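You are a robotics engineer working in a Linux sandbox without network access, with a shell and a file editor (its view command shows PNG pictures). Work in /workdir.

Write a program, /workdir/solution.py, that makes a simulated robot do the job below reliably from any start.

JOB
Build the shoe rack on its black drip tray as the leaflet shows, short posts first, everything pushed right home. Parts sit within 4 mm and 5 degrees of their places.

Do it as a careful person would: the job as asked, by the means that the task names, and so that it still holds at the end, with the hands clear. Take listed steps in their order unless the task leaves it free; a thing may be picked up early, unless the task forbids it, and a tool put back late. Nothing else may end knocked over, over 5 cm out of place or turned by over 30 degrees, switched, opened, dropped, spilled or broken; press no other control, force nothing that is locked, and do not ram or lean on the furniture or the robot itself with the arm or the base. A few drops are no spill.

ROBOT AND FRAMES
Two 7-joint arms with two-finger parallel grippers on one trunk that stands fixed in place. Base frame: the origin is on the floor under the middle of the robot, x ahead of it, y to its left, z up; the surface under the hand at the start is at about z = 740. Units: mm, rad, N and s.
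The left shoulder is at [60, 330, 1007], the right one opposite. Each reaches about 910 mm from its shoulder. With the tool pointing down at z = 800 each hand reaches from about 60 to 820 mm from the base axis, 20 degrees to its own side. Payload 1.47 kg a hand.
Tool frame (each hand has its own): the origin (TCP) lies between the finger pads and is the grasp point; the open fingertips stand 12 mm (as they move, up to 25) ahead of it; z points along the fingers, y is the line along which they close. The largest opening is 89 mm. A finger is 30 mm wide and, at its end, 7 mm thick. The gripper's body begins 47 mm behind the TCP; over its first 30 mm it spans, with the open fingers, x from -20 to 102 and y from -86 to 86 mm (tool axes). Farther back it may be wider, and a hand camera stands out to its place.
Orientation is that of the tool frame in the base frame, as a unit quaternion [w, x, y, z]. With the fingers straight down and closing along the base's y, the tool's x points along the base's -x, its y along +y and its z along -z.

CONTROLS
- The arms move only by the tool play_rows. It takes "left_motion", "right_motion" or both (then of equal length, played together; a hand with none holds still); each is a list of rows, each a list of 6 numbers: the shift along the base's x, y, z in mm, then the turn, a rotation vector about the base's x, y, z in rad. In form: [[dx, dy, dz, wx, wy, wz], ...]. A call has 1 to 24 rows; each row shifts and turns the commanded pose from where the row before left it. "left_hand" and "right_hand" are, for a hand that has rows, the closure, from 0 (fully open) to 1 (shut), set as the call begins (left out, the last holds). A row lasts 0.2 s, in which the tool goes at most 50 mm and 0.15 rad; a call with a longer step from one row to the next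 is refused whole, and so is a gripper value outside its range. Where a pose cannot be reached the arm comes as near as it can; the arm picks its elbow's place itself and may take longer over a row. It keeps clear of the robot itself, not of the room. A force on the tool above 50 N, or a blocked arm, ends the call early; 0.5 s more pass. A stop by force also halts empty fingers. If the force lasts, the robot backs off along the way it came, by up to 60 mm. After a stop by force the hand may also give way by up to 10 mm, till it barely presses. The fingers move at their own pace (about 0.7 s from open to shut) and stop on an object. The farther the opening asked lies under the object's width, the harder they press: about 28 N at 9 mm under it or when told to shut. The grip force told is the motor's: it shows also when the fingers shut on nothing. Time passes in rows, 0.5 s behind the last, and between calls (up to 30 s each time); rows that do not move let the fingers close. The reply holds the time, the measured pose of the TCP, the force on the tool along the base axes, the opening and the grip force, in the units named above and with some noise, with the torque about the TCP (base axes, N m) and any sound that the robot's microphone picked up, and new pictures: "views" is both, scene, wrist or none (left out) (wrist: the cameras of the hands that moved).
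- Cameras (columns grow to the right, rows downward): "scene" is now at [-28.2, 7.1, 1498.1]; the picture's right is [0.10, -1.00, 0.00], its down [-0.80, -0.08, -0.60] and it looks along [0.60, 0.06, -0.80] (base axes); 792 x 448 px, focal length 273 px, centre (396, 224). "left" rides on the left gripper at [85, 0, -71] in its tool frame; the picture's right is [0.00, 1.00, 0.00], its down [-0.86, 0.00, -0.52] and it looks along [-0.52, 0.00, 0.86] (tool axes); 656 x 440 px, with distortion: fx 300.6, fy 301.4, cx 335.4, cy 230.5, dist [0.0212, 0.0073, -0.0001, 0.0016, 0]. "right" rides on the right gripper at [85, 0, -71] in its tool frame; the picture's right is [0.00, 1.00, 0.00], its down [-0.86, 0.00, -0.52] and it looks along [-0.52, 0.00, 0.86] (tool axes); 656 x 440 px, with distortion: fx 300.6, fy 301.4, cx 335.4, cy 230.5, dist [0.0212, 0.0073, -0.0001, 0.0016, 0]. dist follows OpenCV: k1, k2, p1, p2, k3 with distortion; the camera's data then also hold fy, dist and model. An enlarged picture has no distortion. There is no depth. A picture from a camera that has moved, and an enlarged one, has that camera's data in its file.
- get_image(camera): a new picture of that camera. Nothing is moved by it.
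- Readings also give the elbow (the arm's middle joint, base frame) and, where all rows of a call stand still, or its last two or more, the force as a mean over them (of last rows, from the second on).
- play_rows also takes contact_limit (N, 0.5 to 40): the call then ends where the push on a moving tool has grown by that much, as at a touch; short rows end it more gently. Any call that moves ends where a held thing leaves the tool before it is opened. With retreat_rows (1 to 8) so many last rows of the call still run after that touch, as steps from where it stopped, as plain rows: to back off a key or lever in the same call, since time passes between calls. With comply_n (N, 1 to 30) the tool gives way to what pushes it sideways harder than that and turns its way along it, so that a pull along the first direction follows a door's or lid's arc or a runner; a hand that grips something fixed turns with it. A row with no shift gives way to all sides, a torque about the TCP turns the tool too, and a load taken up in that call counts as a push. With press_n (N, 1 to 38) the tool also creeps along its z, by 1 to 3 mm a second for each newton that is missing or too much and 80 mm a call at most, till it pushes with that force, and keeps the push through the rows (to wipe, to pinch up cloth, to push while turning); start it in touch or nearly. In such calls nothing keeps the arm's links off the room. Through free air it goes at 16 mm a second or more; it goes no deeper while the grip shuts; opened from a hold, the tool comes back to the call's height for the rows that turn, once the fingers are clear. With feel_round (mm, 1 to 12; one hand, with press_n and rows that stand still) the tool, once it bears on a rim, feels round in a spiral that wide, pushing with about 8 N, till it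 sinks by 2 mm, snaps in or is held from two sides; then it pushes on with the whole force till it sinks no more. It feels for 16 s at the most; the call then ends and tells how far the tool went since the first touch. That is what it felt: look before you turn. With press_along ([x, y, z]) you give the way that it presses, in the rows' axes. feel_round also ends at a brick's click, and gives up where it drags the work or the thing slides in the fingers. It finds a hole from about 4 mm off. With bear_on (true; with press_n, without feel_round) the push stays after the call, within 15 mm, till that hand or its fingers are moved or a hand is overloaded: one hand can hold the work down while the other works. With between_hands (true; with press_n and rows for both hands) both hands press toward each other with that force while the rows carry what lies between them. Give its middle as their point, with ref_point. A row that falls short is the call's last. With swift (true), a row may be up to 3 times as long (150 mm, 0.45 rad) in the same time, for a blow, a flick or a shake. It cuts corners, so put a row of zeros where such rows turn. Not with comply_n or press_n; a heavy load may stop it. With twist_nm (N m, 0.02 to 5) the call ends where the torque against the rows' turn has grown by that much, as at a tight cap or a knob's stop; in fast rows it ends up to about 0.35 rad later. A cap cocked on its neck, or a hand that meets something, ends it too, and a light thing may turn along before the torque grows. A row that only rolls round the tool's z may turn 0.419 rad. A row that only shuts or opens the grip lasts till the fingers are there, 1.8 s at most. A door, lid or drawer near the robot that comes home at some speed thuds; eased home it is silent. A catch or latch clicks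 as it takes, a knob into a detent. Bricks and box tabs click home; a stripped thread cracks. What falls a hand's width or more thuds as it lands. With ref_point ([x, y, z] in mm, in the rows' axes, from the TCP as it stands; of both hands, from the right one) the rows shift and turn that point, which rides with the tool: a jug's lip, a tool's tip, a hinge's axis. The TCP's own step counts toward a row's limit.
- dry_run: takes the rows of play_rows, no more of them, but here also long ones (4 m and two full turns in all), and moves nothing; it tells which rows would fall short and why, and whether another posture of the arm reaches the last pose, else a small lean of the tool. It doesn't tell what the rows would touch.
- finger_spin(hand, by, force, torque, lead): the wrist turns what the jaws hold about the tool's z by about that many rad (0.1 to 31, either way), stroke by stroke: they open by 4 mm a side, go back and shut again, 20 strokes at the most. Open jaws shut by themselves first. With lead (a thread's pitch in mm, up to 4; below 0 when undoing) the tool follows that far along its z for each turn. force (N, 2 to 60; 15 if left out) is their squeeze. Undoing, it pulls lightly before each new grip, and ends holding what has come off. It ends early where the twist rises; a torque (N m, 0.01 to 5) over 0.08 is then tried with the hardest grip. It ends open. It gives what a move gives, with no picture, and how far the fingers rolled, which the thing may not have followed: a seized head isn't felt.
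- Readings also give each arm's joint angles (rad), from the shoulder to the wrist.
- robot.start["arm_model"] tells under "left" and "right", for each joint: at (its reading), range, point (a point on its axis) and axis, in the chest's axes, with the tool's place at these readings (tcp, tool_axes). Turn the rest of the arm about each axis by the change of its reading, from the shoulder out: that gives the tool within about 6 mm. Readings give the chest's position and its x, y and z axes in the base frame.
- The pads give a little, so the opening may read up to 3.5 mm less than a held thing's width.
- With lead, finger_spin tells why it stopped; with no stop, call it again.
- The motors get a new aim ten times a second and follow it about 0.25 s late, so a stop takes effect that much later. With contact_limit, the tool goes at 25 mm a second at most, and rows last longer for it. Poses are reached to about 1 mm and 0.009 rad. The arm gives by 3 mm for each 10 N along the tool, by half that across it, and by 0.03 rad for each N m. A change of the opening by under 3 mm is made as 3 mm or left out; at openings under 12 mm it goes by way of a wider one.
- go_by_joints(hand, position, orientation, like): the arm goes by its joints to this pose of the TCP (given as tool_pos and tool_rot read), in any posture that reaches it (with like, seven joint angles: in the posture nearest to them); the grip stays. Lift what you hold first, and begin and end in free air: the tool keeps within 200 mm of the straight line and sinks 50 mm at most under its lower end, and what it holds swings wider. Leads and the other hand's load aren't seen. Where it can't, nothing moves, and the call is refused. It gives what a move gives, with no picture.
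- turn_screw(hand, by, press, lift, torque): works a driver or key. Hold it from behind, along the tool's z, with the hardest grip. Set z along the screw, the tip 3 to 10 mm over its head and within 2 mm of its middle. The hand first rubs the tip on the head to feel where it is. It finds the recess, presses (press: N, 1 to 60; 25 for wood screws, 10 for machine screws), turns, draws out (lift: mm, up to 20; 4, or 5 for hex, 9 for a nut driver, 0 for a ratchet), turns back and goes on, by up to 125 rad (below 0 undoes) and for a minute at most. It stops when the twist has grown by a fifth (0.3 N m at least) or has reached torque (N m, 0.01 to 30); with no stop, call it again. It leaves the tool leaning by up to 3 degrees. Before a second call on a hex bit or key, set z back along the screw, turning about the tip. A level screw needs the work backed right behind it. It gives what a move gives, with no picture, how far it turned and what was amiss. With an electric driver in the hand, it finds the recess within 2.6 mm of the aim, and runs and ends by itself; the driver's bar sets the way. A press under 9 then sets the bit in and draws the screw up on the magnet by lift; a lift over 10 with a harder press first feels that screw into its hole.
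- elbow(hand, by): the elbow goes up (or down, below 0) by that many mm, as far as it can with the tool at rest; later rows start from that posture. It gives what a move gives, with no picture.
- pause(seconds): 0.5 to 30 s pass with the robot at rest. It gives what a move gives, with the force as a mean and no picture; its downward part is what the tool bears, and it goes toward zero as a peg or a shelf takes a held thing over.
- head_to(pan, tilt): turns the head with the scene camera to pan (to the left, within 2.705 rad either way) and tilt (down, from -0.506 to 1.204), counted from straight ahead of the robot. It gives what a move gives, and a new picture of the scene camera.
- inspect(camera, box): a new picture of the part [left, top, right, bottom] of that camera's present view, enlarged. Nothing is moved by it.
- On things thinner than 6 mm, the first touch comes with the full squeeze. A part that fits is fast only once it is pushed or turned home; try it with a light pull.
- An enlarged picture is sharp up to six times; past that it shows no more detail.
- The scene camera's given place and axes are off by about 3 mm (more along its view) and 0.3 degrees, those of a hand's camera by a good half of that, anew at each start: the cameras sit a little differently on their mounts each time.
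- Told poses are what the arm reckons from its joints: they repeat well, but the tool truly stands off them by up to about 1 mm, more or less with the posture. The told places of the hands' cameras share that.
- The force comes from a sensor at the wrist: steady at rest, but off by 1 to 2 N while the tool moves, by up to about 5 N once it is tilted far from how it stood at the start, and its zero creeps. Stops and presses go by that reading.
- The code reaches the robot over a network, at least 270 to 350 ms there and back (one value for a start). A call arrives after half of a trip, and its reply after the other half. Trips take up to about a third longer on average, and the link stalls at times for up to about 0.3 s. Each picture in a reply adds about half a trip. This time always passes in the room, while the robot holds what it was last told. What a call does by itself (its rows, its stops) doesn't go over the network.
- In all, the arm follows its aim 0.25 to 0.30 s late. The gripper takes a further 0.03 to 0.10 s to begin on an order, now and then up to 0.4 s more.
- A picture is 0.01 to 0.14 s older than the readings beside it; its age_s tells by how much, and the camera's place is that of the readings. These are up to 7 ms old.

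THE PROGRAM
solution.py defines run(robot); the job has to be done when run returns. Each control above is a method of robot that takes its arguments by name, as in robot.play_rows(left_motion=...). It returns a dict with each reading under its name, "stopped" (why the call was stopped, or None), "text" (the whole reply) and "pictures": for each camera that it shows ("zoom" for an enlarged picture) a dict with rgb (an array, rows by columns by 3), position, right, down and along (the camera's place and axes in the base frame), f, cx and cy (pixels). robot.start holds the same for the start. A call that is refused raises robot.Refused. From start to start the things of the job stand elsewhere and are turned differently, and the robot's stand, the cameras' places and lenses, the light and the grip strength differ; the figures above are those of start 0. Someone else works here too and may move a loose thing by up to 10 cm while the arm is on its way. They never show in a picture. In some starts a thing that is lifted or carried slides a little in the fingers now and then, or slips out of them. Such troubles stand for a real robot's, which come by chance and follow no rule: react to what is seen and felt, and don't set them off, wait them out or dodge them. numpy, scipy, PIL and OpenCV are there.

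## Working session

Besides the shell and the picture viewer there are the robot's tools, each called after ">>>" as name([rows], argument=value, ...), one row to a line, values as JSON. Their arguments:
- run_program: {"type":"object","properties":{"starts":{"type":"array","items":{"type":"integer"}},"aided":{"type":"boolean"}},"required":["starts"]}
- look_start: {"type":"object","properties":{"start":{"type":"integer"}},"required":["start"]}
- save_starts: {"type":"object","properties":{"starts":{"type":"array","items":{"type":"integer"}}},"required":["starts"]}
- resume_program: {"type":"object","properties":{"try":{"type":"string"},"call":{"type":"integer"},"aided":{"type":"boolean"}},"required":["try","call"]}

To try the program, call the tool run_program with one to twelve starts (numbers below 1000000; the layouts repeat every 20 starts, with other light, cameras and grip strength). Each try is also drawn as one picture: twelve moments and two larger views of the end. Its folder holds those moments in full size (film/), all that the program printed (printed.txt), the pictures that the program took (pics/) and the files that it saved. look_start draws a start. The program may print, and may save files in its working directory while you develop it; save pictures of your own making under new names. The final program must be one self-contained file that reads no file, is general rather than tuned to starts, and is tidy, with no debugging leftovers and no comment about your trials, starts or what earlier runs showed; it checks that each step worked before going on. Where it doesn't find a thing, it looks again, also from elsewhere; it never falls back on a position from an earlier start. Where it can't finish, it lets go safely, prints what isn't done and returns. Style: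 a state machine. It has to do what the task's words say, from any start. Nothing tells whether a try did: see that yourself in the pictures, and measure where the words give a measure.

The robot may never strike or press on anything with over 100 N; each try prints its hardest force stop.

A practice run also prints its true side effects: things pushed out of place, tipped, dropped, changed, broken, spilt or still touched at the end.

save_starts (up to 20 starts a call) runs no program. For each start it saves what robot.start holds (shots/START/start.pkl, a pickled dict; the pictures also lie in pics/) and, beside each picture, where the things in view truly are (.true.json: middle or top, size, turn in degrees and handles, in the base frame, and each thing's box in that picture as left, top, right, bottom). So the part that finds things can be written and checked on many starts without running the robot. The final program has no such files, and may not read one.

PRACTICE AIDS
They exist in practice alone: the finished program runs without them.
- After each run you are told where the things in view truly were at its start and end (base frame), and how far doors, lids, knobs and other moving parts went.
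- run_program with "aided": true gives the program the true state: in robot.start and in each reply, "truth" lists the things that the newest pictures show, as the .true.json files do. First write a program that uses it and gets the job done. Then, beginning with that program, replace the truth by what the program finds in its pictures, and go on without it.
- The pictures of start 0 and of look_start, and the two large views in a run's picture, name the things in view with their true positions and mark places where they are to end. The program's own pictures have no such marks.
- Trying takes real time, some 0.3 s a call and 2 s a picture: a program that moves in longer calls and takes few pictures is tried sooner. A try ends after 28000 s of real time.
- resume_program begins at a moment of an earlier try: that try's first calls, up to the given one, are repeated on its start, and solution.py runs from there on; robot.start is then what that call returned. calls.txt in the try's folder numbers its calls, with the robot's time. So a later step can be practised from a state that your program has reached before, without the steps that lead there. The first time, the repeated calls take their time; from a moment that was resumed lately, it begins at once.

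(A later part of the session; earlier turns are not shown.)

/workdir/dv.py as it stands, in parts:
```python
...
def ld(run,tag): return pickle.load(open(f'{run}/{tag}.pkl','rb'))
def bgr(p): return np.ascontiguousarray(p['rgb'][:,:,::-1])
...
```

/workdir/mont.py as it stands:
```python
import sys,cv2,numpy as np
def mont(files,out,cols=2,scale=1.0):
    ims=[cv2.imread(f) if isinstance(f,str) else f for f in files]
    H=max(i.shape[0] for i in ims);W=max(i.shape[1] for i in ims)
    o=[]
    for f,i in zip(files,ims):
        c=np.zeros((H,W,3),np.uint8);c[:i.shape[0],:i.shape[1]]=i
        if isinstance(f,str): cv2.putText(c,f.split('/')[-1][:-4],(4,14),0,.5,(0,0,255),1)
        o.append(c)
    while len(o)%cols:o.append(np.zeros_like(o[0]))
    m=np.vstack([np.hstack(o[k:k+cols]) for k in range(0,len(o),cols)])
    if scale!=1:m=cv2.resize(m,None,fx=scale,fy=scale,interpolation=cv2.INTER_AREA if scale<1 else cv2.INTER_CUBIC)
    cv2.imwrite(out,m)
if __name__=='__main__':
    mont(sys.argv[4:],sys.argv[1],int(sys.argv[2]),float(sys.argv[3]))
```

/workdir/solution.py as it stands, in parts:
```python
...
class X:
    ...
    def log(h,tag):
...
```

```bash
cd /workdir && cat > tmp/study.py <<'E'
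import pickle,numpy as np,itertools
from scipy.spatial.transform import Rotation as Rot
L=pickle.load(open('tmp/layouts.pkl','rb'))
def R(h,t,r=0):
    return Rot.from_euler('ZXY',[h,r,-t],degrees=True).as_matrix()@np.diag([1.,-1,-1])
def reach(side,p,h,t,r=0):
    S=np.array([60,330*side,1007.]);M=R(h,t,r);z=M[:,2];f=np.array(p)-247*z;d=S-f;u=d-(d@z)*z;u/=np.linalg.norm(u)
    return 649-np.linalg.norm(f+76*u-S), np.degrees(np.arctan2(-u@M[:,1],-u@M[:,0]))*side
print(reach(1,[500,330,800],40,30),reach(-1,[500,-330,800],-40,30),R(0,30).round(2))
def ok(side,p,h,t,r=0):
    a,w=reach(side,p,h,t,r); b,_=reach(side,np.add(p,[0,0,60]),h,t,r)
    return min(a,b) if -160<w<130 else -99
for s,T in L.items():
    tr=[t for t in T if 'tray' in t['name']][0]; yaw=tr['yaw']+90; M=R(yaw,0)@np.diag([1,-1,-1]); c=np.array(tr['centre'],float); c[2]=0
    out=f'{s:2d} '
    longs=[t['centre'] for t in T if 'long' in t['name']]
    # far right long post
    for nm,sl in (('FR',[98,-160,955]),('FL',[98,160,955]),('NR',[-98,-160,955])):
        P=c+M@sl; best=[]
        for side in (1,-1):
            b=max((min(max(ok(side,P,h,t) for h in range(-180,180,15)),max(ok(side,[*q[:2],877],h,t) for q in longs for h in range(-180,180,15))),t) for t in (20,30,45)); best.append(f'{b[0]:4.0f}')
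        out+=nm+'/'.join(best)+' '
    rails=[t for t in T if 'rail' in t['name']]
    for nm,sl,cy in (('R0',[0,-151,830],90),('R1',[0,-151,984],90),('L1',[0,151,984],-90)):
        P=c+M@sl; res=[]
        for r in rails:
            b=max((min(ok(1,[*r['centre'][:2],776],r['yaw']+f,t),ok(1,P,yaw+cy+f,t)),t) for f in (90,-90) for t in (-15,0,10,20,30,40)); res.append(f'{b[0]:4.0f}')
        out+=nm+''.join(res)+f' (max{max(ok(1,P,yaw,t) for t in (30,45)):4.0f}) '
    P=c+M@[60,0,987]
    out+='tube '+' '.join(f'{ok(-1,P,yaw+90,t,r):4.0f}' for t,r in((30,0),(30,-20),(30,-35),(40,-35)))
    print(out)
E
python3 tmp/study.py
```

```text
(np.float64(366.56823259604954), np.float64(56.330820009036366)) (np.float64(366.56823259604954), np.float64(56.330820009036366)) [[ 0.87  0.    0.5 ]
 [ 0.   -1.    0.  ]
 [ 0.5   0.   -0.87]]
 0 FR 131/ 192 FL 228/  12 NR 283/ 238 R0 121  80 121 105 (max 204) R1  70  70  70  89 (max 172) L1 287 282 287 180 (max 306) tube   29   91  133  144
 1 FR 116/ 275 FL 241/ 100 NR 257/ 313 R0  98  98  98 166 (max 176) R1  49  49  49 130 (max 144) L1 291 291 291 -99 (max 310) tube  109  173  217  229
 2 FR 250/ 241 FL 315/  21 NR 399/ 241 R0 223 152 323 174 (max 333) R1 181 121 273 125 (max 290) L1 365 255 -99 308 (max 386) tube   72  122  157  176
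 3 FR 112/ 250 FL 272/ 109 NR 236/ 281 R0  81  81  81 139 (max 148) R1  33  33  33 104 (max 116) L1 305 305 305 204 (max 323) tube   91  160  208  215
 4 FR  78/ 158 FL 200/   8 NR 225/ 208 R0  63  59  63  12 (max 141) R1  16  16  16 -19 (max 112) L1 255 255 255 184 (max 273) tube   -0   67  113  120
 5 FR  53/  82 FL 131/ -86 NR 217/ 163 R0  30  20  -7 -18 (max 138) R1   5   5 -47 -54 (max 111) L1 197 197 157 118 (max 215) tube  -76  -13   30   38
 6 FR 150/ 131 FL 227/ -41 NR 307/ 131 R0  89  98 137 129 (max 232) R1  81  93  93  93 (max 200) L1 284 287 287 287 (max 306) tube  -17   43   83   95
 7 FR 106/ 108 FL 148/ -95 NR 278/ 217 R0  83  50  50 193 (max 203) R1  61  31  -1 158 (max 175) L1 214 214 188 -99 (max 232) tube  -60   -3   35   48
 8 FR  80/ 142 FL 177/ -24 NR 236/ 255 R0  72  72  72 105 (max 156) R1  25  25  25  82 (max 127) L1 239 239 239 217 (max 257) tube  -18   47   90   99
 9 FR  82/ 139 FL 160/ -40 NR 243/ 260 R0 155 155  21  21 (max 165) R1 122 122  -9   1 (max 137) L1 -99 -99 163 195 (max 244) tube  -23   39   80   91
10 FR  -0/ 124 FL 132/  -2 NR 148/ 300 R0 -17 -17 -23 -17 (max  62) R1 -58 -58 -58 -58 (max  36) L1 186 186 179 186 (max 203) tube  -30   41   89   92
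11 FR  87/ 190 FL 222/  43 NR 227/ 296 R0  67  67  67  18 (max 142) R1  20  20  20   4 (max 112) L1 270 270 270 177 (max 289) tube   32  100  146  153
12 FR   5/ 121 FL 144/   0 NR 150/ 246 R0 -14 -14 -14  53 (max  63) R1 -55 -55 -55  23 (max  37) L1 195 195 195 195 (max 212) tube  -32   39   88   91
13 FR 134/ 243 FL 278/  86 NR 266/ 319 R0 110 172 172 110 (max 181) R1  59 134 134  59 (max 147) L1 318  41  41 318 (max 337) tube   81  148  194  203
14 FR 129/ 233 FL 249/  60 NR 273/ 380 R0 113 113 113  95 (max 192) R1  63  63  63  63 (max 159) L1 301 301 301 229 (max 320) tube   69  133  177  188
15 FR 128/ 178 FL 235/   8 NR 276/ 228 R0 115 110 115 186 (max 196) R1  65  65  65 149 (max 164) L1 291 291 291 160 (max 310) tube   16   80  124  134
16 FR 120/ 174 FL 233/  11 NR 266/ 342 R0 105 105 105 123 (max 185) R1  56  56  56 107 (max 153) L1 288 288 288 258 (max 307) tube   14   79  123  132
17 FR 166/ 247 FL 324/  97 NR 285/ 330 R0 133 189 133 189 (max 197) R1  80 149  80 149 (max 162) L1 352 352 352 136 (max 371) tube   87  155  202  210
18 FR 146/ 156 FL 192/ -57 NR 314/ 235 R0 122 115  52 189 (max 241) R1  96  96  35 189 (max 210) L1 254 254 174 -99 (max 273) tube  -15   40   76   92
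19 FR  89/ 200 FL 283/ 104 NR 197/ 360 R0  44  93  93  93 (max 101) R1  -2  59  59  59 (max  70) L1 291 139 146 291 (max 308) tube   47  122  174  173
```

```bash
cd /workdir && ls runs/002_start0/pics | head -40; cat runs/002_start0/pics/*zoom*.json | head -c 900; python3 - <<'E'
import pickle,numpy as np
for s in range(20):
    st=pickle.load(open(f'/workdir/shots/{s}/start.pkl','rb')); p=st['pictures']['scene']
    print(s,p['rgb'].shape,np.round(p['position']),round(p['f']),st['head pan, tilt'],[ (st['pictures'][h]['rgb'].shape[:2],round(st['pictures'][h]['f'])) for h in('left','right')], p.get('dist'))
print(list(st.keys())); print(list(p.keys()), list(st['pictures']['left'].keys()))
E
```

```text
000_left.json
000_left.png
000_right.json
000_right.png
000_scene.json
000_scene.png
002_right.json
002_right.png
002_scene.json
002_scene.png
003_zoom.json
003_zoom.png
004_zoom.json
004_zoom.png
005_zoom.json
005_zoom.png
006_zoom.json
006_zoom.png
007_zoom.json
007_zoom.png
008_left.json
008_left.png
010_zoom.json
010_zoom.png
011_left.json
011_left.png
012_left.json
012_left.png
014_zoom.json
014_zoom.png
018_left.json
018_left.png
019_zoom.json
019_zoom.png
024_left.json
024_left.png
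026_zoom.json
026_zoom.png
030_left.json
030_left.png
{"position": [-28.2, 7.1, 1498.1], "right": [0.0964, -0.9953, 0.0], "down": [-0.7957, -0.077, -0.6008], "along": [0.598, 0.0579, -0.7994], "f": 1441.1, "cx": 454.0, "cy": 706.3, "age_s": 0.045}{"position": [-28.2, 7.1, 1498.1], "right": [0.0964, -0.9953, 0.0], "down": [-0.7957, -0.077, -0.6008], "along": [0.598, 0.0579, -0.7994], "f": 1225.0, "cx": 938.1, "cy": 286.7, "age_s": 0.023}{"position": [-28.2, 7.1, 1498.1], "right": [0.0964, -0.9953, 0.0], "down": [-0.7957, -0.077, -0.6008], "along": [0.598, 0.0579, -0.7994], "f": 1361.1, "cx": 425.9, "cy": 268.8, "age_s": 0.039}{"position": [-28.2, 7.1, 1498.1], "right": [0.0964, -0.9953, 0.0], "down": [-0.7957, -0.077, -0.6008], "along": [0.598, 0.0579, -0.7994], "f": 1443.7, "cx": 665.3, "cy": 86.7, "age_s": 0.031}{"position": [-28.2, 7.1, 1498.1], "right": [0.0964, -0.9953, 0.0], "down": [-0.7957, -0.077, -0.6008], "along": [0.598, 0.0579, 0 (448, 792, 3) [ -28.    7. 1498.] 273 [0.096, 0.927] [((440, 656), 301), ((440, 656), 301)] None
1 (448, 792, 3) [ -32.   -6. 1493.] 316 [-0.08, 0.997] [((440, 656), 301), ((440, 656), 301)] None
2 (448, 792, 3) [ -34.    9. 1492.] 362 [0.127, 1.016] [((440, 656), 301), ((440, 656), 301)] None
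3 (448, 792, 3) [ -32.    0. 1494.] 366 [0.007, 0.988] [((440, 656), 301), ((440, 656), 301)] None
4 (448, 792, 3) [ -26.   -2. 1501.] 320 [-0.028, 0.888] [((440, 656), 301), ((440, 656), 301)] None
5 (448, 792, 3) [-2.400e+01 -1.000e+00  1.503e+03] 325 [-0.016, 0.857] [((440, 656), 301), ((440, 656), 301)] None
6 (448, 792, 3) [ -31.   16. 1496.] 281 [0.225, 0.948] [((440, 656), 301), ((440, 656), 301)] None
7 (448, 792, 3) [ -28.   15. 1500.] 355 [0.197, 0.897] [((440, 656), 301), ((440, 656), 301)] None
8 (448, 792, 3) [ -28.    9. 1499.] 272 [0.124, 0.909] [((440, 656), 301), ((440, 656), 301)] None
9 (448, 792, 3) [ -26.    3. 1500.] 340 [0.044, 0.895] [((440, 656), 301), ((440, 656), 301)] None
10 (448, 792, 3) [ -27.   -4. 1499.] 341 [-0.059, 0.915] [((440, 656), 301), ((440, 656), 301)] None
11 (448, 792, 3) [ -29.   -4. 1497.] 303 [-0.056, 0.939] [((440, 656), 301), ((440, 656), 301)] None
12 (448, 792, 3) [ -25.    5. 1502.] 352 [0.059, 0.874] [((440, 656), 301), ((440, 656), 301)] None
13 (448, 792, 3) [ -30.    4. 1496.] 320 [0.051, 0.956] [((440, 656), 301), ((440, 656), 301)] None
14 (448, 792, 3) [ -30.    2. 1495.] 287 [0.031, 0.967] [((440, 656), 301), ((440, 656), 301)] None
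15 (448, 792, 3) [-2.700e+01  1.000e+00  1.499e+03] 289 [0.012, 0.913] [((440, 656), 301), ((440, 656), 301)] None
16 (448, 792, 3) [ -34.   19. 1493.] 287 [0.276, 0.993] [((440, 656), 301), ((440, 656), 301)] None
17 (448, 792, 3) [ -36.   15. 1491.] 273 [0.218, 1.028] [((440, 656), 301), ((440, 656), 301)] None
18 (448, 792, 3) [ -28.   10. 1499.] 371 [0.136, 0.913] [((440, 656), 301), ((440, 656), 301)] None
19 (448, 792, 3) [ -30.    3. 1495.] 306 [0.044, 0.967] [((440, 656), 301), ((440, 656), 301)] None
['stopped', 'text', 'clock', 'left_tool_pos', 'left_tool_rot', 'left_force', 'left_torque', 'left_finger_gap', 'left_gripper_force', 'left_joint angles', 'left_elbow', 'right_tool_pos', 'right_tool_rot', 'right_force', 'right_torque', 'right_finger_gap', 'right_gripper_force', 'right_joint angles', 'right_elbow', 'chest position', 'chest axes', 'head pan, tilt', 'pictures', 'arm_model']
['position', 'right', 'down', 'along', 'f', 'cx', 'cy', 'age_s', 'rgb'] ['position', 'right', 'down', 'along', 'f', 'cx', 'cy', 'fy', 'dist', 'model', 'age_s', 'rgb']
```

```bash
cd /workdir && python3 - <<'E'
from dv import *
ims=[]
for t in ['tubes_hi','rails_hi','tray_hi','rail_top']:
    p,z,r=ld('runs/003_start0',t); ims.append(bgr(p)); print(t,p['position'],p['along'])
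mont(ims,'tmp/a.png',2,1.0)
E
```

```text
tubes_hi [ 488.6 -349.8 1153.6] [-0.0227 -0.0014 -0.9997]
rails_hi [ 489.7  400.4 1153.7] [-2.130e-02  9.000e-04 -9.998e-01]
tray_hi [ 559.5   95.6 1104.3] [-1.990e-02  3.000e-04 -9.998e-01]
rail_top [ 518.7  345.  1054.2] [-1.820e-02 -9.000e-04 -9.998e-01]
```

View /workdir/tmp/a.png

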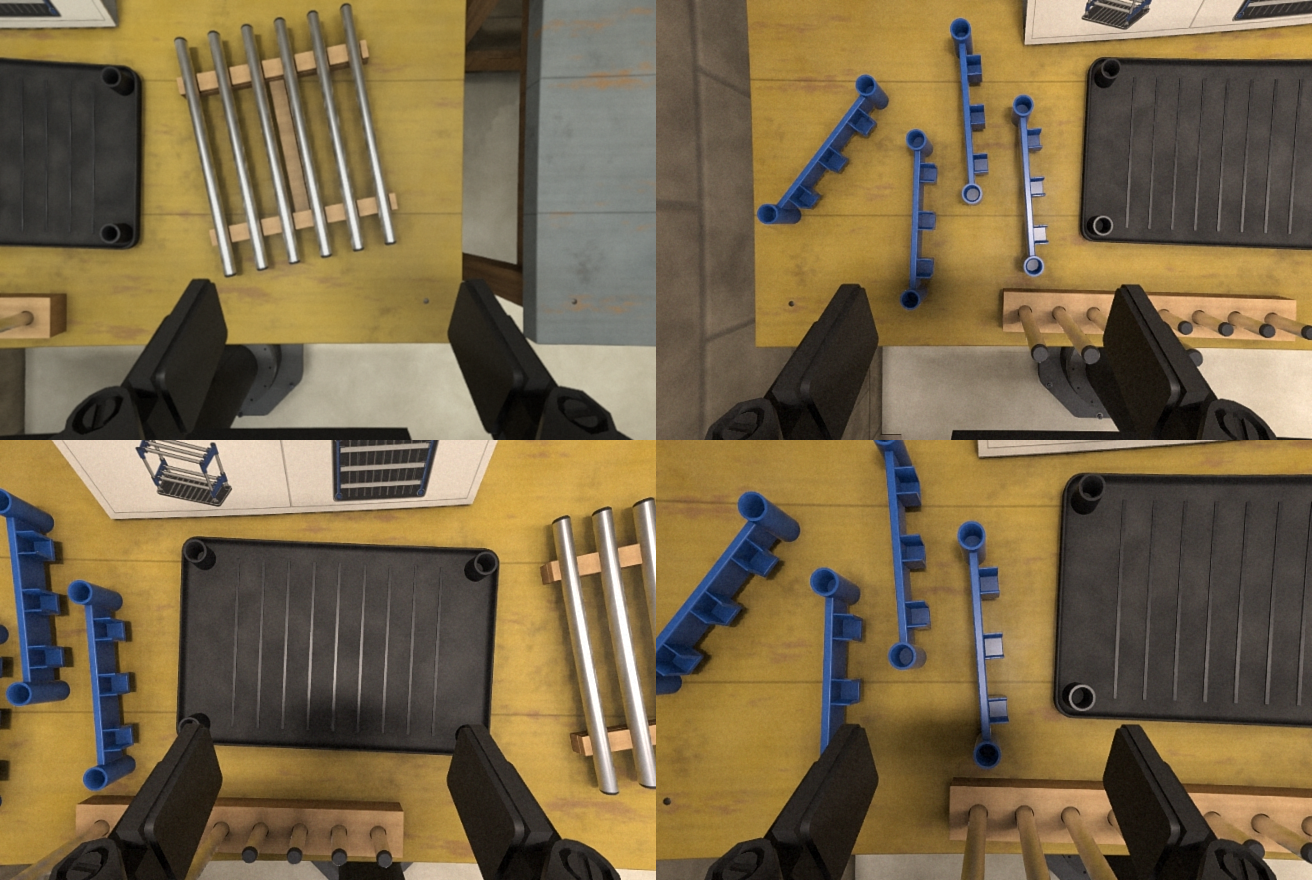

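```bash
cd /workdir && df -h . | tail -1 && cat runs/008_start20/calls.txt | head -5 | cut -c1-200 && cat > src/exp6.py <<'E'
import json
import numpy as np
from scipy.spatial.transform import Rotation as Rot
REST=[1.7,-0.7,-1.3,2.0,-0.6,1.3,0.4]
def att(h,t,r=0): return Rot.from_euler('ZXY',[h,r,-t],degrees=True).as_matrix()@np.diag([1.,-1,-1])
def qR(q): return Rot.from_quat([*q[1:],q[0]]).as_matrix()
def run(robot):
    S={'r':robot.start,'n':0}; log=[]; hd={}; things=list(robot.start['truth'])
    mount={}
    for h in('left','right'):
        p=robot.start['pictures'][h]; R=qR(robot.start[h+'_tool_rot'])
        mount[h]=(R.T@(np.array(p['position'])-robot.start[h+'_tool_pos']),np.array([p['right'],p['down'],p['along']])@R,p)
    def call(name,tag=None,**kw):
        S['n']+=1
        try: r=getattr(robot,name)(**kw)
        except robot.Refused as e: print('REFUSED',name,str(e)[:80]); return
        S['r']=r
        if r['stopped']: print('STOP',tag,r['stopped'][:60])
        for t in r.get('truth',[]):
            if not any(u['name']==t['name'] and np.linalg.norm(np.subtract(u['centre'],t['centre']))<4 for u in things): things.append(t)
        if tag: log.append(dict(tag=tag,n=S['n'],**{k:v for k,v in r.items() if k not in('pictures','text','truth')}))
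    def goj(h,p,a,t):
        x,y,z,w=Rot.from_matrix(att(a,t)).as_quat(); hd[h]=a
        call('go_by_joints',hand=h,position=p,orientation=[w,x,y,z],like=REST)
    def move(h,p,a,t,**kw):
        p0=np.array(S['r'][h+'_tool_pos']); R0=qR(S['r'][h+'_tool_rot'])
        e=Rot.from_matrix(R0@np.diag([1.,-1,-1])).as_euler('ZXY',degrees=True)
        s=np.array([*p0,hd[h]+(e[0]-hd[h]+180)%360-180,-e[2],e[1]]); g=np.array([*p,a,t,0]); d=g-s
        n=int(max(np.linalg.norm(d[:3])/45,np.linalg.norm(d[3:])/7.5))+1
        P=[s+d*k/n for k in range(n+1)]
        rows=[[*(b[:3]-c[:3]),*Rot.from_matrix(att(*b[3:])@att(*c[3:]).T).as_rotvec()] for c,b in zip(P,P[1:])]
        for k in range(0,n,24): call('play_rows',**{h+'_motion':rows[k:k+24]},**kw)
        hd[h]=a
        err=np.array(S['r'][h+'_tool_pos'])-p
        if np.linalg.norm(err)>3: print('short',h,np.round(p),a,t,err.round())
    def zoom(h,P,z,tag):
        R=qR(S['r'][h+'_tool_rot']); c,A,p=mount[h]
        v=A@(R.T@(np.array(P)-S['r'][h+'_tool_pos'])-c); u=p['cx']+p['f']*v[0]/v[2]; w=p['cy']+p['f']*v[1]/v[2]
        a=int(np.clip(u-328/z,0,656-656/z)); b=int(np.clip(w-220/z,0,440-440/z))
        call('inspect',tag,camera=h,box=[a,b,a+int(656/z),b+int(440/z)]); log[-1]['P']=list(map(float,P)); log[-1]['hand']=h
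    def above(h,P,zc,a,t,tag,back=0,z=3):
        R=att(a,t); cam=np.array([P[0],P[1],zc])+att(a,0)[:,0]*back
        move(h,cam-R@mount[h][0],a,t); zoom(h,P,z,tag)
    call('head_to','wall',pan=0.9,tilt=0.8)
    goj('left',[420,450,1120],0,5); goj('right',[420,-400,1120],0,5)
    for h,x,y,ts in[('left',420,500,(5,38)),('left',480,290,(38,5)),('left',420,80,(5,38)),('right',420,-400,(5,38)),('right',480,-150,(38,5))]:
        for t in ts:
            move(h,[x,y,1120],0,t); call('get_image','survey',camera=h); log[-1]['hand']=h
        if y==80: move(h,[420,450,1120],0,20)
    g=lambda n:[t for t in things if n in t['name']]
    tr=g('tray')[0]; M=Rot.from_euler('z',tr['yaw']+90,degrees=True).as_matrix()
    sock=lambda a,b:np.array([*tr['centre'][:2],0])+M@[98*a,160*b,768]
    for h,s in(('right',-1),('left',1)):
        for a,t,zc,back in[(0,31,1020,0),(0,10,1000,40),(-70*s,10,1000,40),(-140*s,10,1000,40),(70*s,10,1000,40),(70*s,31,1110,0),(-70*s,31,1110,0),(0,40,1030,-80)]:
            above(h,sock(-1,s),zc,a,t,'cal',back)
        above(h,sock(1,s),960,0,31,'far',-40)
        move(h,[*S['r'][h+'_tool_pos'][:2],950],0,31)
        if h=='right':
            t=max(g('tube'),key=lambda t:t['centre'][1]); d=np.array([np.cos(np.radians(t['yaw'])),np.sin(np.radians(t['yaw'])),0]); d*=np.sign(d[0])
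            above(h,t['centre']-0*d,1000,0,31,'tubemid'); above(h,t['centre']-155*d,980,0,25,'tubeend',10)
            move(h,[420,-400,1120],0,20)
    above('left',np.add(max(g('long'),key=lambda t:t['centre'][1])['centre'],[0,0,75]),1050,0,31,'long')
    above('left',np.add(min(g('short'),key=lambda t:t['centre'][1])['centre'],[0,0,35]),1030,0,31,'short')
    t=min(g('rail'),key=lambda t:t['centre'][1]); Q=Rot.from_euler('z',t['yaw'],degrees=True).as_matrix()
    for k in(1,-1): above('left',t['centre']+Q@[-4.5,98*k,22],1030,0,25,'sleeve',10)
    json.dump(dict(log=log,things=things),open('log.json','w'),default=lambda o:np.asarray(o).tolist())
E
cp src/exp6.py solution.py
```

```text
/dev/vda        252G  1.7G   80G   2% /
1 4.6 s go_by_joints
2 9.7 s go_by_joints
3 11.3 s play_rows
4 13.1 s play_rows
5 14.6 s play_rows
```

>>> run_program(starts=[1,5,10,17], aided=true)

```text
start 1: the program crashed; ended at 13 s after 5 calls; force stops 0; side effects: none; picture: runs/009_start1/film.png
truly, at the start (base frame, mm): rack drip tray middle [535.0, 3.0, 754.0], turned -96.0 degrees; short post middle [317.0, 125.0, 775.0], turned -86.0 degrees; short post middle [320.0, 80.0, 775.0], turned -86.0 degrees; short post middle [323.0, 36.0, 775.0], turned -86.0 degrees; short post middle [326.0, -8.0, 775.0], turned -86.0 degrees; side rail middle [489.0, 248.0, 762.0], turned -85.0 degrees; side rail middle [482.0, 309.0, 762.0], turned -90.0 degrees; shelf tube middle [458.0, -265.0, 760.0], turned 1.0 degrees; shelf tube middle [459.0, -308.0, 760.0], turned 1.0 degrees; shelf tube middle [459.0, -351.0, 760.0], turned 1.0 degrees; long post middle [305.0, 302.0, 815.0], turned -86.0 degrees; long post middle [308.0, 258.0, 815.0], turned -86.0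 degrees; long post middle [311.0, 214.0, 815.0], turned -86.0 degrees; long post middle [314.0, 169.0, 815.0], turned -86.0 degrees; side rail middle [457.0, 392.0, 762.0], turned -92.0 degrees; side rail middle [519.0, 459.0, 762.0], turned 87.0 degrees
truly, at the end (base frame, mm): rack drip tray middle [535.0, 3.0, 754.0], turned -96.0 degrees; short post middle [317.0, 125.0, 775.0], turned -86.0 degrees; short post middle [320.0, 80.0, 775.0], turned -86.0 degrees; short post middle [323.0, 36.0, 775.0], turned -86.0 degrees; short post middle [326.0, -8.0, 775.0], turned -86.0 degrees; side rail middle [489.0, 248.0, 762.0], turned -85.0 degrees; side rail middle [482.0, 309.0, 762.0], turned -90.0 degrees; shelf tube middle [458.0, -265.0, 760.0], turned 1.0 degrees; shelf tube middle [459.0, -308.0, 760.0], turned 1.0 degrees; shelf tube middle [459.0, -351.0, 760.0], turned 1.0 degrees; long post middle [305.0, 302.0, 815.0], turned -86.0 degrees; long post middle [308.0, 258.0, 815.0], turned -86.0 degrees; long post middle [311.0, 214.0, 815.0], turned -86.0 degrees; long post middle [314.0, 169.0, 815.0], turned -86.0 degrees; side rail middle [457.0, 392.0, 762.0], turned -92.0 degrees; side rail middle [519.0, 459.0, 762.0], turned 87.0 degrees
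Traceback (most recent call last):
  File "solution.py", line 48, in run
    move(h,[x,y,1120],0,t); call('get_image','survey',camera=h); log[-1]['hand']=h
    ~~~~^^^^^^^^^^^^^^^^^^
  File "solution.py", line 26, in move
    p0=np.array(S['r'][h+'_tool_pos']); R0=qR(S['r'][h+'_tool_rot'])
                ~~~~~~^^^^^^^^^^^^^^^
KeyError: 'left_tool_pos'

start 5: the program crashed; ended at 12 s after 5 calls; force stops 0; side effects: none; picture: runs/009_start5/film.png
truly, at the start (base frame, mm): rack drip tray middle [687.0, 124.0, 754.0], turned -91.0 degrees; short post middle [493.0, 193.0, 775.0], turned -84.0 degrees; short post middle [497.0, 149.0, 775.0], turned -84.0 degrees; short post middle [501.0, 105.0, 775.0], turned -84.0 degrees; short post middle [506.0, 60.0, 775.0], turned -84.0 degrees; side rail middle [682.0, 346.0, 762.0], turned -90.0 degrees; side rail middle [686.0, 419.0, 762.0], turned -88.0 degrees; shelf tube middle [731.0, -110.0, 760.0], turned 5.0 degrees; shelf tube middle [735.0, -153.0, 760.0], turned 5.0 degrees; shelf tube middle [738.0, -196.0, 760.0], turned 5.0 degrees; long post middle [475.0, 370.0, 815.0], turned -84.0 degrees; long post middle [480.0, 326.0, 815.0], turned -84.0 degrees; long post middle [484.0, 282.0, 815.0], turned -84.0 degrees; long post middle [488.0, 237.0, 815.0], turned -84.0 degrees; side rail middle [738.0, 505.0, 762.0], turned -82.0 degrees; side rail middle [739.0, 622.0, 762.0], turned -76.0 degrees
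truly, at the end (base frame, mm): rack drip tray middle [687.0, 124.0, 754.0], turned -91.0 degrees; short post middle [493.0, 193.0, 775.0], turned -84.0 degrees; short post middle [497.0, 149.0, 775.0], turned -84.0 degrees; short post middle [501.0, 105.0, 775.0], turned -84.0 degrees; short post middle [506.0, 60.0, 775.0], turned -84.0 degrees; side rail middle [682.0, 346.0, 762.0], turned -90.0 degrees; side rail middle [686.0, 419.0, 762.0], turned -88.0 degrees; shelf tube middle [731.0, -110.0, 760.0], turned 5.0 degrees; shelf tube middle [735.0, -153.0, 760.0], turned 5.0 degrees; shelf tube middle [738.0, -196.0, 760.0], turned 5.0 degrees; long post middle [475.0, 370.0, 815.0], turned -84.0 degrees; long post middle [480.0, 326.0, 815.0], turned -84.0 degrees; long post middle [484.0, 282.0, 815.0], turned -84.0 degrees; long post middle [488.0, 237.0, 815.0], turned -84.0 degrees; side rail middle [738.0, 505.0, 762.0], turned -82.0 degrees; side rail middle [739.0, 622.0, 762.0], turned -76.0 degrees
Traceback (most recent call last):
  File "solution.py", line 48, in run
    move(h,[x,y,1120],0,t); call('get_image','survey',camera=h); log[-1]['hand']=h
    ~~~~^^^^^^^^^^^^^^^^^^
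  File "solution.py", line 26, in move
    p0=np.array(S['r'][h+'_tool_pos']); R0=qR(S['r'][h+'_tool_rot'])
                ~~~~~~^^^^^^^^^^^^^^^
KeyError: 'left_tool_pos'

start 10: the program crashed; ended at 12 s after 5 calls; force stops 0; side effects: none; picture: runs/009_start10/film.png
truly, at the start (base frame, mm): rack drip tray middle [675.0, 4.0, 754.0], turned -89.0 degrees; short post middle [443.0, 54.0, 775.0], turned -85.0 degrees; short post middle [447.0, 10.0, 775.0], turned -85.0 degrees; short post middle [451.0, -34.0, 775.0], turned -85.0 degrees; short post middle [455.0, -79.0, 775.0], turned -85.0 degrees; side rail middle [610.0, 226.0, 762.0], turned -92.0 degrees; side rail middle [637.0, 293.0, 762.0], turned -89.0 degrees; shelf tube middle [504.0, -268.0, 760.0], turned 14.0 degrees; shelf tube middle [515.0, -310.0, 760.0], turned 14.0 degrees; shelf tube middle [525.0, -351.0, 760.0], turned 14.0 degrees; long post middle [428.0, 232.0, 815.0], turned -85.0 degrees; long post middle [432.0, 187.0, 815.0], turned -85.0 degrees; long post middle [436.0, 143.0, 815.0], turned -85.0 degrees; long post middle [440.0, 99.0, 815.0], turned -85.0 degrees; side rail middle [735.0, 381.0, 762.0], turned -95.0 degrees; side rail middle [519.0, 481.0, 762.0], turned -88.0 degrees
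truly, at the end (base frame, mm): rack drip tray middle [675.0, 4.0, 754.0], turned -89.0 degrees; short post middle [443.0, 54.0, 775.0], turned -85.0 degrees; short post middle [447.0, 10.0, 775.0], turned -85.0 degrees; short post middle [451.0, -34.0, 775.0], turned -85.0 degrees; short post middle [455.0, -79.0, 775.0], turned -85.0 degrees; side rail middle [610.0, 226.0, 762.0], turned -92.0 degrees; side rail middle [637.0, 293.0, 762.0], turned -89.0 degrees; shelf tube middle [504.0, -268.0, 760.0], turned 14.0 degrees; shelf tube middle [515.0, -310.0, 760.0], turned 14.0 degrees; shelf tube middle [525.0, -351.0, 760.0], turned 14.0 degrees; long post middle [428.0, 232.0, 815.0], turned -85.0 degrees; long post middle [432.0, 187.0, 815.0], turned -85.0 degrees; long post middle [436.0, 143.0, 815.0], turned -85.0 degrees; long post middle [440.0, 99.0, 815.0], turned -85.0 degrees; side rail middle [735.0, 381.0, 762.0], turned -95.0 degrees; side rail middle [519.0, 481.0, 762.0], turned -88.0 degrees
Traceback (most recent call last):
  File "solution.py", line 48, in run
    move(h,[x,y,1120],0,t); call('get_image','survey',camera=h); log[-1]['hand']=h
    ~~~~^^^^^^^^^^^^^^^^^^
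  File "solution.py", line 26, in move
    p0=np.array(S['r'][h+'_tool_pos']); R0=qR(S['r'][h+'_tool_rot'])
                ~~~~~~^^^^^^^^^^^^^^^
KeyError: 'left_tool_pos'

start 17: the program crashed; ended at 13 s after 5 calls; force stops 0; side effects: none; picture: runs/009_start17/film.png
truly, at the start (base frame, mm): rack drip tray middle [499.0, 63.0, 754.0], turned -83.0 degrees; short post middle [275.0, 124.0, 775.0], turned -89.0 degrees; short post middle [275.0, 79.0, 775.0], turned -89.0 degrees; short post middle [276.0, 35.0, 775.0], turned -89.0 degrees; short post middle [277.0, -10.0, 775.0], turned -89.0 degrees; side rail middle [487.0, 304.0, 762.0], turned -90.0 degrees; side rail middle [303.0, 508.0, 762.0], turned 25.0 degrees; shelf tube middle [474.0, -222.0, 760.0], turned -17.0 degrees; shelf tube middle [461.0, -263.0, 760.0], turned -17.0 degrees; shelf tube middle [448.0, -304.0, 760.0], turned -17.0 degrees; long post middle [272.0, 302.0, 815.0], turned -89.0 degrees; long post middle [273.0, 257.0, 815.0], turned -89.0 degrees; long post middle [274.0, 213.0, 815.0], turned -89.0 degrees; long post middle [274.0, 168.0, 815.0], turned -89.0 degrees; side rail middle [510.0, 420.0, 762.0], turned -67.0 degrees; side rail middle [637.0, 547.0, 762.0], turned 71.0 degrees
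truly, at the end (base frame, mm): rack drip tray middle [499.0, 63.0, 754.0], turned -83.0 degrees; short post middle [275.0, 124.0, 775.0], turned -89.0 degrees; short post middle [275.0, 79.0, 775.0], turned -89.0 degrees; short post middle [276.0, 35.0, 775.0], turned -89.0 degrees; short post middle [277.0, -10.0, 775.0], turned -89.0 degrees; side rail middle [487.0, 304.0, 762.0], turned -90.0 degrees; side rail middle [303.0, 508.0, 762.0], turned 25.0 degrees; shelf tube middle [474.0, -222.0, 760.0], turned -17.0 degrees; shelf tube middle [461.0, -263.0, 760.0], turned -17.0 degrees; shelf tube middle [448.0, -304.0, 760.0], turned -17.0 degrees; long post middle [272.0, 302.0, 815.0], turned -89.0 degrees; long post middle [273.0, 257.0, 815.0], turned -89.0 degrees; long post middle [274.0, 213.0, 815.0], turned -89.0 degrees; long post middle [274.0, 168.0, 815.0], turned -89.0 degrees; side rail middle [510.0, 420.0, 762.0], turned -67.0 degrees; side rail middle [637.0, 547.0, 762.0], turned 71.0 degrees
Traceback (most recent call last):
  File "solution.py", line 48, in run
    move(h,[x,y,1120],0,t); call('get_image','survey',camera=h); log[-1]['hand']=h
    ~~~~^^^^^^^^^^^^^^^^^^
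  File "solution.py", line 26, in move
    p0=np.array(S['r'][h+'_tool_pos']); R0=qR(S['r'][h+'_tool_rot'])
                ~~~~~~^^^^^^^^^^^^^^^
KeyError: 'left_tool_pos'
```

```bash
cd /workdir && sed -i "s/        S\['r'\]=r$/        S['r']={**S['r'],**r}/; s/if r\['stopped'\]: print/if r.get('stopped'): print/; s/for k,v in r.items() if k not in/for k,v in S['r'].items() if k not in/; s/('pictures','text','truth')/('pictures','text','truth','arm_model')/" src/exp6.py && cp src/exp6.py solution.py
```

```text
(no output)
```

>>> run_program(starts=[17], aided=true)

```text
start 17: the program ran to its end; ended at 139 s after 77 calls; force stops 0; side effects: none; picture: runs/010_start17/film.png
truly, at the start (base frame, mm): rack drip tray middle [499.0, 63.0, 754.0], turned -83.0 degrees; short post middle [275.0, 124.0, 775.0], turned -89.0 degrees; short post middle [275.0, 79.0, 775.0], turned -89.0 degrees; short post middle [276.0, 35.0, 775.0], turned -89.0 degrees; short post middle [277.0, -10.0, 775.0], turned -89.0 degrees; side rail middle [487.0, 304.0, 762.0], turned -90.0 degrees; side rail middle [303.0, 508.0, 762.0], turned 25.0 degrees; shelf tube middle [474.0, -222.0, 760.0], turned -17.0 degrees; shelf tube middle [461.0, -263.0, 760.0], turned -17.0 degrees; shelf tube middle [448.0, -304.0, 760.0], turned -17.0 degrees; long post middle [272.0, 302.0, 815.0], turned -89.0 degrees; long post middle [273.0, 257.0, 815.0], turned -89.0 degrees; long post middle [274.0, 213.0, 815.0], turned -89.0 degrees; long post middle [274.0, 168.0, 815.0], turned -89.0 degrees; side rail middle [510.0, 420.0, 762.0], turned -67.0 degrees; side rail middle [637.0, 547.0, 762.0], turned 71.0 degrees
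truly, at the end (base frame, mm): rack drip tray middle [499.0, 63.0, 754.0], turned -83.0 degrees; short post middle [275.0, 124.0, 775.0], turned -89.0 degrees; short post middle [275.0, 79.0, 775.0], turned -89.0 degrees; short post middle [276.0, 35.0, 775.0], turned -89.0 degrees; short post middle [277.0, -10.0, 775.0], turned -89.0 degrees; side rail middle [487.0, 304.0, 762.0], turned -90.0 degrees; side rail middle [303.0, 508.0, 762.0], turned 25.0 degrees; shelf tube middle [474.0, -222.0, 760.0], turned -17.0 degrees; shelf tube middle [461.0, -263.0, 760.0], turned -17.0 degrees; shelf tube middle [448.0, -304.0, 760.0], turned -17.0 degrees; long post middle [272.0, 302.0, 815.0], turned -89.0 degrees; long post middle [273.0, 257.0, 815.0], turned -89.0 degrees; long post middle [274.0, 213.0, 815.0], turned -89.0 degrees; long post middle [274.0, 168.0, 815.0], turned -89.0 degrees; side rail middle [510.0, 420.0, 762.0], turned -67.0 degrees; side rail middle [637.0, 547.0, 762.0], turned 71.0 degrees
short left [235. 303. 944.] 0 31 [27. -7.  1.]
```

>>> run_program(starts=[1,5,10,2,7,19], aided=true)

```text
start 1: the program ran to its end; ended at 135 s after 77 calls; force stops 0; side effects: none; picture: runs/011_start1/film.png
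truly, at the start (base frame, mm): rack drip tray middle [535.0, 3.0, 754.0], turned -96.0 degrees; short post middle [317.0, 125.0, 775.0], turned -86.0 degrees; short post middle [320.0, 80.0, 775.0], turned -86.0 degrees; short post middle [323.0, 36.0, 775.0], turned -86.0 degrees; short post middle [326.0, -8.0, 775.0], turned -86.0 degrees; side rail middle [489.0, 248.0, 762.0], turned -85.0 degrees; side rail middle [482.0, 309.0, 762.0], turned -90.0 degrees; shelf tube middle [458.0, -265.0, 760.0], turned 1.0 degrees; shelf tube middle [459.0, -308.0, 760.0], turned 1.0 degrees; shelf tube middle [459.0, -351.0, 760.0], turned 1.0 degrees; long post middle [305.0, 302.0, 815.0], turned -86.0 degrees; long post middle [308.0, 258.0, 815.0], turned -86.0 degrees; long post middle [311.0, 214.0, 815.0], turned -86.0 degrees; long post middle [314.0, 169.0, 815.0], turned -86.0 degrees; side rail middle [457.0, 392.0, 762.0], turned -92.0 degrees; side rail middle [519.0, 459.0, 762.0], turned 87.0 degrees
truly, at the end (base frame, mm): rack drip tray middle [535.0, 3.0, 754.0], turned -96.0 degrees; short post middle [317.0, 125.0, 775.0], turned -86.0 degrees; short post middle [320.0, 80.0, 775.0], turned -86.0 degrees; short post middle [323.0, 36.0, 775.0], turned -86.0 degrees; short post middle [326.0, -8.0, 775.0], turned -86.0 degrees; side rail middle [489.0, 248.0, 762.0], turned -85.0 degrees; side rail middle [482.0, 309.0, 762.0], turned -90.0 degrees; shelf tube middle [458.0, -265.0, 760.0], turned 1.0 degrees; shelf tube middle [459.0, -308.0, 760.0], turned 1.0 degrees; shelf tube middle [459.0, -351.0, 760.0], turned 1.0 degrees; long post middle [305.0, 302.0, 815.0], turned -86.0 degrees; long post middle [308.0, 258.0, 815.0], turned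 -86.0 degrees; long post middle [311.0, 214.0, 815.0], turned -86.0 degrees; long post middle [314.0, 169.0, 815.0], turned -86.0 degrees; side rail middle [457.0, 392.0, 762.0], turned -92.0 degrees; side rail middle [519.0, 459.0, 762.0], turned 87.0 degrees
short right [ 265. -267.  880.] 0 25 [25.  1.  3.]

start 5: the program ran to its end; ended at 133 s after 77 calls; force stops 0; side effects: none; picture: runs/011_start5/film.png
truly, at the start (base frame, mm): rack drip tray middle [687.0, 124.0, 754.0], turned -91.0 degrees; short post middle [493.0, 193.0, 775.0], turned -84.0 degrees; short post middle [497.0, 149.0, 775.0], turned -84.0 degrees; short post middle [501.0, 105.0, 775.0], turned -84.0 degrees; short post middle [506.0, 60.0, 775.0], turned -84.0 degrees; side rail middle [682.0, 346.0, 762.0], turned -90.0 degrees; side rail middle [686.0, 419.0, 762.0], turned -88.0 degrees; shelf tube middle [731.0, -110.0, 760.0], turned 5.0 degrees; shelf tube middle [735.0, -153.0, 760.0], turned 5.0 degrees; shelf tube middle [738.0, -196.0, 760.0], turned 5.0 degrees; long post middle [475.0, 370.0, 815.0], turned -84.0 degrees; long post middle [480.0, 326.0, 815.0], turned -84.0 degrees; long post middle [484.0, 282.0, 815.0], turned -84.0 degrees; long post middle [488.0, 237.0, 815.0], turned -84.0 degrees; side rail middle [738.0, 505.0, 762.0], turned -82.0 degrees; side rail middle [739.0, 622.0, 762.0], turned -76.0 degrees
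truly, at the end (base frame, mm): rack drip tray middle [687.0, 124.0, 754.0], turned -91.0 degrees; short post middle [493.0, 193.0, 775.0], turned -84.0 degrees; short post middle [497.0, 149.0, 775.0], turned -84.0 degrees; short post middle [501.0, 105.0, 775.0], turned -84.0 degrees; short post middle [506.0, 60.0, 775.0], turned -84.0 degrees; side rail middle [682.0, 346.0, 762.0], turned -90.0 degrees; side rail middle [686.0, 419.0, 762.0], turned -88.0 degrees; shelf tube middle [731.0, -110.0, 760.0], turned 5.0 degrees; shelf tube middle [735.0, -153.0, 760.0], turned 5.0 degrees; shelf tube middle [738.0, -196.0, 760.0], turned 5.0 degrees; long post middle [475.0, 370.0, 815.0], turned -84.0 degrees; long post middle [480.0, 326.0, 815.0], turned -84.0 degrees; long post middle [484.0, 282.0, 815.0], turned -84.0 degrees; long post middle [488.0, 237.0, 815.0], turned -84.0 degrees; side rail middle [738.0, 505.0, 762.0], turned -82.0 degrees; side rail middle [739.0, 622.0, 762.0], turned -76.0 degrees

start 10: the program ran to its end; ended at 127 s after 77 calls; force stops 0; side effects: none; picture: runs/011_start10/film.png
truly, at the start (base frame, mm): rack drip tray middle [675.0, 4.0, 754.0], turned -89.0 degrees; short post middle [443.0, 54.0, 775.0], turned -85.0 degrees; short post middle [447.0, 10.0, 775.0], turned -85.0 degrees; short post middle [451.0, -34.0, 775.0], turned -85.0 degrees; short post middle [455.0, -79.0, 775.0], turned -85.0 degrees; side rail middle [610.0, 226.0, 762.0], turned -92.0 degrees; side rail middle [637.0, 293.0, 762.0], turned -89.0 degrees; shelf tube middle [504.0, -268.0, 760.0], turned 14.0 degrees; shelf tube middle [515.0, -310.0, 760.0], turned 14.0 degrees; shelf tube middle [525.0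, -351.0, 760.0], turned 14.0 degrees; long post middle [428.0, 232.0, 815.0], turned -85.0 degrees; long post middle [432.0, 187.0, 815.0], turned -85.0 degrees; long post middle [436.0, 143.0, 815.0], turned -85.0 degrees; long post middle [440.0, 99.0, 815.0], turned -85.0 degrees; side rail middle [735.0, 381.0, 762.0], turned -95.0 degrees; side rail middle [519.0, 481.0, 762.0], turned -88.0 degrees
truly, at the end (base frame, mm): rack drip tray middle [675.0, 4.0, 754.0], turned -89.0 degrees; short post middle [443.0, 54.0, 775.0], turned -85.0 degrees; short post middle [447.0, 10.0, 775.0], turned -85.0 degrees; short post middle [451.0, -34.0, 775.0], turned -85.0 degrees; short post middle [455.0, -79.0, 775.0], turned -85.0 degrees; side rail middle [610.0, 226.0, 762.0], turned -92.0 degrees; side rail middle [637.0, 293.0, 762.0], turned -89.0 degrees; shelf tube middle [504.0, -268.0, 760.0], turned 14.0 degrees; shelf tube middle [515.0, -310.0, 760.0], turned 14.0 degrees; shelf tube middle [525.0, -351.0, 760.0], turned 14.0 degrees; long post middle [428.0, 232.0, 815.0], turned -85.0 degrees; long post middle [432.0, 187.0, 815.0], turned -85.0 degrees; long post middle [436.0, 143.0, 815.0], turned -85.0 degrees; long post middle [440.0, 99.0, 815.0], turned -85.0 degrees; side rail middle [735.0, 381.0, 762.0], turned -95.0 degrees; side rail middle [519.0, 481.0, 762.0], turned -88.0 degrees

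start 2: the program ran to its end; ended at 134 s after 77 calls; force stops 0; side effects: none; picture: runs/011_start2/film.png
truly, at the start (base frame, mm): rack drip tray middle [485.0, 169.0, 754.0], turned -95.0 degrees; short post middle [294.0, 212.0, 775.0], turned -94.0 degrees; short post middle [291.0, 168.0, 775.0], turned -94.0 degrees; short post middle [288.0, 123.0, 775.0], turned -94.0 degrees; short post middle [284.0, 79.0, 775.0], turned -94.0 degrees; side rail middle [482.0, 395.0, 762.0], turned -90.0 degrees; side rail middle [645.0, 456.0, 762.0], turned -88.0 degrees; shelf tube middle [481.0, -112.0, 760.0], turned -24.0 degrees; shelf tube middle [464.0, -151.0, 760.0], turned -24.0 degrees; shelf tube middle [446.0, -190.0, 760.0], turned -24.0 degrees; long post middle [306.0, 390.0, 815.0], turned -94.0 degrees; long post middle [303.0, 345.0, 815.0], turned -94.0 degrees; long post middle [300.0, 301.0, 815.0], turned -94.0 degrees; long post middle [297.0, 256.0, 815.0], turned -94.0 degrees; side rail middle [437.0, 515.0, 762.0], turned 90.0 degrees; side rail middle [506.0, 643.0, 762.0], turned -62.0 degrees
truly, at the end (base frame, mm): rack drip tray middle [485.0, 169.0, 754.0], turned -95.0 degrees; short post middle [294.0, 212.0, 775.0], turned -94.0 degrees; short post middle [291.0, 168.0, 775.0], turned -94.0 degrees; short post middle [288.0, 123.0, 775.0], turned -94.0 degrees; short post middle [284.0, 79.0, 775.0], turned -94.0 degrees; side rail middle [482.0, 395.0, 762.0], turned -90.0 degrees; side rail middle [645.0, 456.0, 762.0], turned -88.0 degrees; shelf tube middle [481.0, -112.0, 760.0], turned -24.0 degrees; shelf tube middle [464.0, -151.0, 760.0], turned -24.0 degrees; shelf tube middle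 [446.0, -190.0, 760.0], turned -24.0 degrees; long post middle [306.0, 390.0, 815.0], turned -94.0 degrees; long post middle [303.0, 345.0, 815.0], turned -94.0 degrees; long post middle [300.0, 301.0, 815.0], turned -94.0 degrees; long post middle [297.0, 256.0, 815.0], turned -94.0 degrees; side rail middle [437.0, 515.0, 762.0], turned 90.0 degrees; side rail middle [506.0, 643.0, 762.0], turned -62.0 degrees
short left [301. 338. 921.] 0 40 [20.  8. 19.]
short left [247.  80. 925.] 0 31 [ 22. 300.  21.]

start 7: the program ran to its end; ended at 136 s after 77 calls; force stops 0; side effects: none; picture: runs/011_start7/film.png
truly, at the start (base frame, mm): rack drip tray middle [658.0, 167.0, 754.0], turned -96.0 degrees; short post middle [437.0, 159.0, 775.0], turned -98.0 degrees; short post middle [431.0, 115.0, 775.0], turned -98.0 degrees; short post middle [424.0, 71.0, 775.0], turned -98.0 degrees; short post middle [418.0, 27.0, 775.0], turned -98.0 degrees; side rail middle [625.0, 399.0, 762.0], turned -87.0 degrees; side rail middle [669.0, 461.0, 762.0], turned -89.0 degrees; shelf tube middle [658.0, -115.0, 760.0], turned -6.0 degrees; shelf tube middle [654.0, -158.0, 760.0], turned -6.0 degrees; shelf tube middle [650.0, -201.0, 760.0], turned -6.0 degrees; long post middle [463.0, 335.0, 815.0], turned -98.0 degrees; long post middle [457.0, 291.0, 815.0], turned -98.0 degrees; long post middle [450.0, 247.0, 815.0], turned -98.0 degrees; long post middle [444.0, 203.0, 815.0], turned -98.0 degrees; side rail middle [684.0, 566.0, 762.0], turned -79.0 degrees; side rail middle [503.0, 706.0, 762.0], turned 86.0 degrees
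truly, at the end (base frame, mm): rack drip tray middle [658.0, 167.0, 754.0], turned -96.0 degrees; short post middle [437.0, 159.0, 775.0], turned -98.0 degrees; short post middle [431.0, 115.0, 775.0], turned -98.0 degrees; short post middle [424.0, 71.0, 775.0], turned -98.0 degrees; short post middle [418.0, 27.0, 775.0], turned -98.0 degrees; side rail middle [625.0, 399.0, 762.0], turned -87.0 degrees; side rail middle [669.0, 461.0, 762.0], turned -89.0 degrees; shelf tube middle [658.0, -115.0, 760.0], turned -6.0 degrees; shelf tube middle [654.0, -158.0, 760.0], turned -6.0 degrees; shelf tube middle [650.0, -201.0, 760.0], turned -6.0 degrees; long post middle [463.0, 335.0, 815.0], turned -98.0 degrees; long post middle [457.0, 291.0, 815.0], turned -98.0 degrees; long post middle [450.0, 247.0, 815.0], turned -98.0 degrees; long post middle [444.0, 203.0, 815.0], turned -98.0 degrees; side rail middle [684.0, 566.0, 762.0], turned -79.0 degrees; side rail middle [503.0, 706.0, 762.0], turned 86.0 degrees

start 19: the program ran to its end; ended at 126 s after 77 calls; force stops 0; side effects: none; picture: runs/011_start19/film.png
truly, at the start (base frame, mm): rack drip tray middle [554.0, 10.0, 754.0], turned -77.0 degrees; short post middle [337.0, 58.0, 775.0], turned -90.0 degrees; short post middle [338.0, 13.0, 775.0], turned -90.0 degrees; short post middle [338.0, -31.0, 775.0], turned -90.0 degrees; short post middle [338.0, -76.0, 775.0], turned -90.0 degrees; side rail middle [594.0, 397.0, 762.0], turned -96.0 degrees; side rail middle [618.0, 488.0, 762.0], turned 103.0 degrees; shelf tube middle [421.0, -264.0, 760.0], turned 14.0 degrees; shelf tube middle [432.0, -306.0, 760.0], turned 14.0 degrees; shelf tube middle [442.0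, -348.0, 760.0], turned 14.0 degrees; long post middle [337.0, 236.0, 815.0], turned -90.0 degrees; long post middle [337.0, 191.0, 815.0], turned -90.0 degrees; long post middle [337.0, 147.0, 815.0], turned -90.0 degrees; long post middle [337.0, 102.0, 815.0], turned -90.0 degrees; side rail middle [568.0, 257.0, 762.0], turned 88.0 degrees; side rail middle [352.0, 469.0, 762.0], turned -179.0 degrees
truly, at the end (base frame, mm): rack drip tray middle [554.0, 10.0, 754.0], turned -77.0 degrees; short post middle [337.0, 58.0, 775.0], turned -90.0 degrees; short post middle [338.0, 13.0, 775.0], turned -90.0 degrees; short post middle [338.0, -31.0, 775.0], turned -90.0 degrees; short post middle [338.0, -76.0, 775.0], turned -90.0 degrees; side rail middle [594.0, 397.0, 762.0], turned -96.0 degrees; side rail middle [618.0, 488.0, 762.0], turned 103.0 degrees; shelf tube middle [421.0, -264.0, 760.0], turned 14.0 degrees; shelf tube middle [432.0, -306.0, 760.0], turned 14.0 degrees; shelf tube middle [442.0, -348.0, 760.0], turned 14.0 degrees; long post middle [337.0, 236.0, 815.0], turned -90.0 degrees; long post middle [337.0, 191.0, 815.0], turned -90.0 degrees; long post middle [337.0, 147.0, 815.0], turned -90.0 degrees; long post middle [337.0, 102.0, 815.0], turned -90.0 degrees; side rail middle [568.0, 257.0, 762.0], turned 88.0 degrees; side rail middle [352.0, 469.0, 762.0], turned -179.0 degrees
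short right [ 233. -301.  880.] 0 25 [130.  33.  13.]
```

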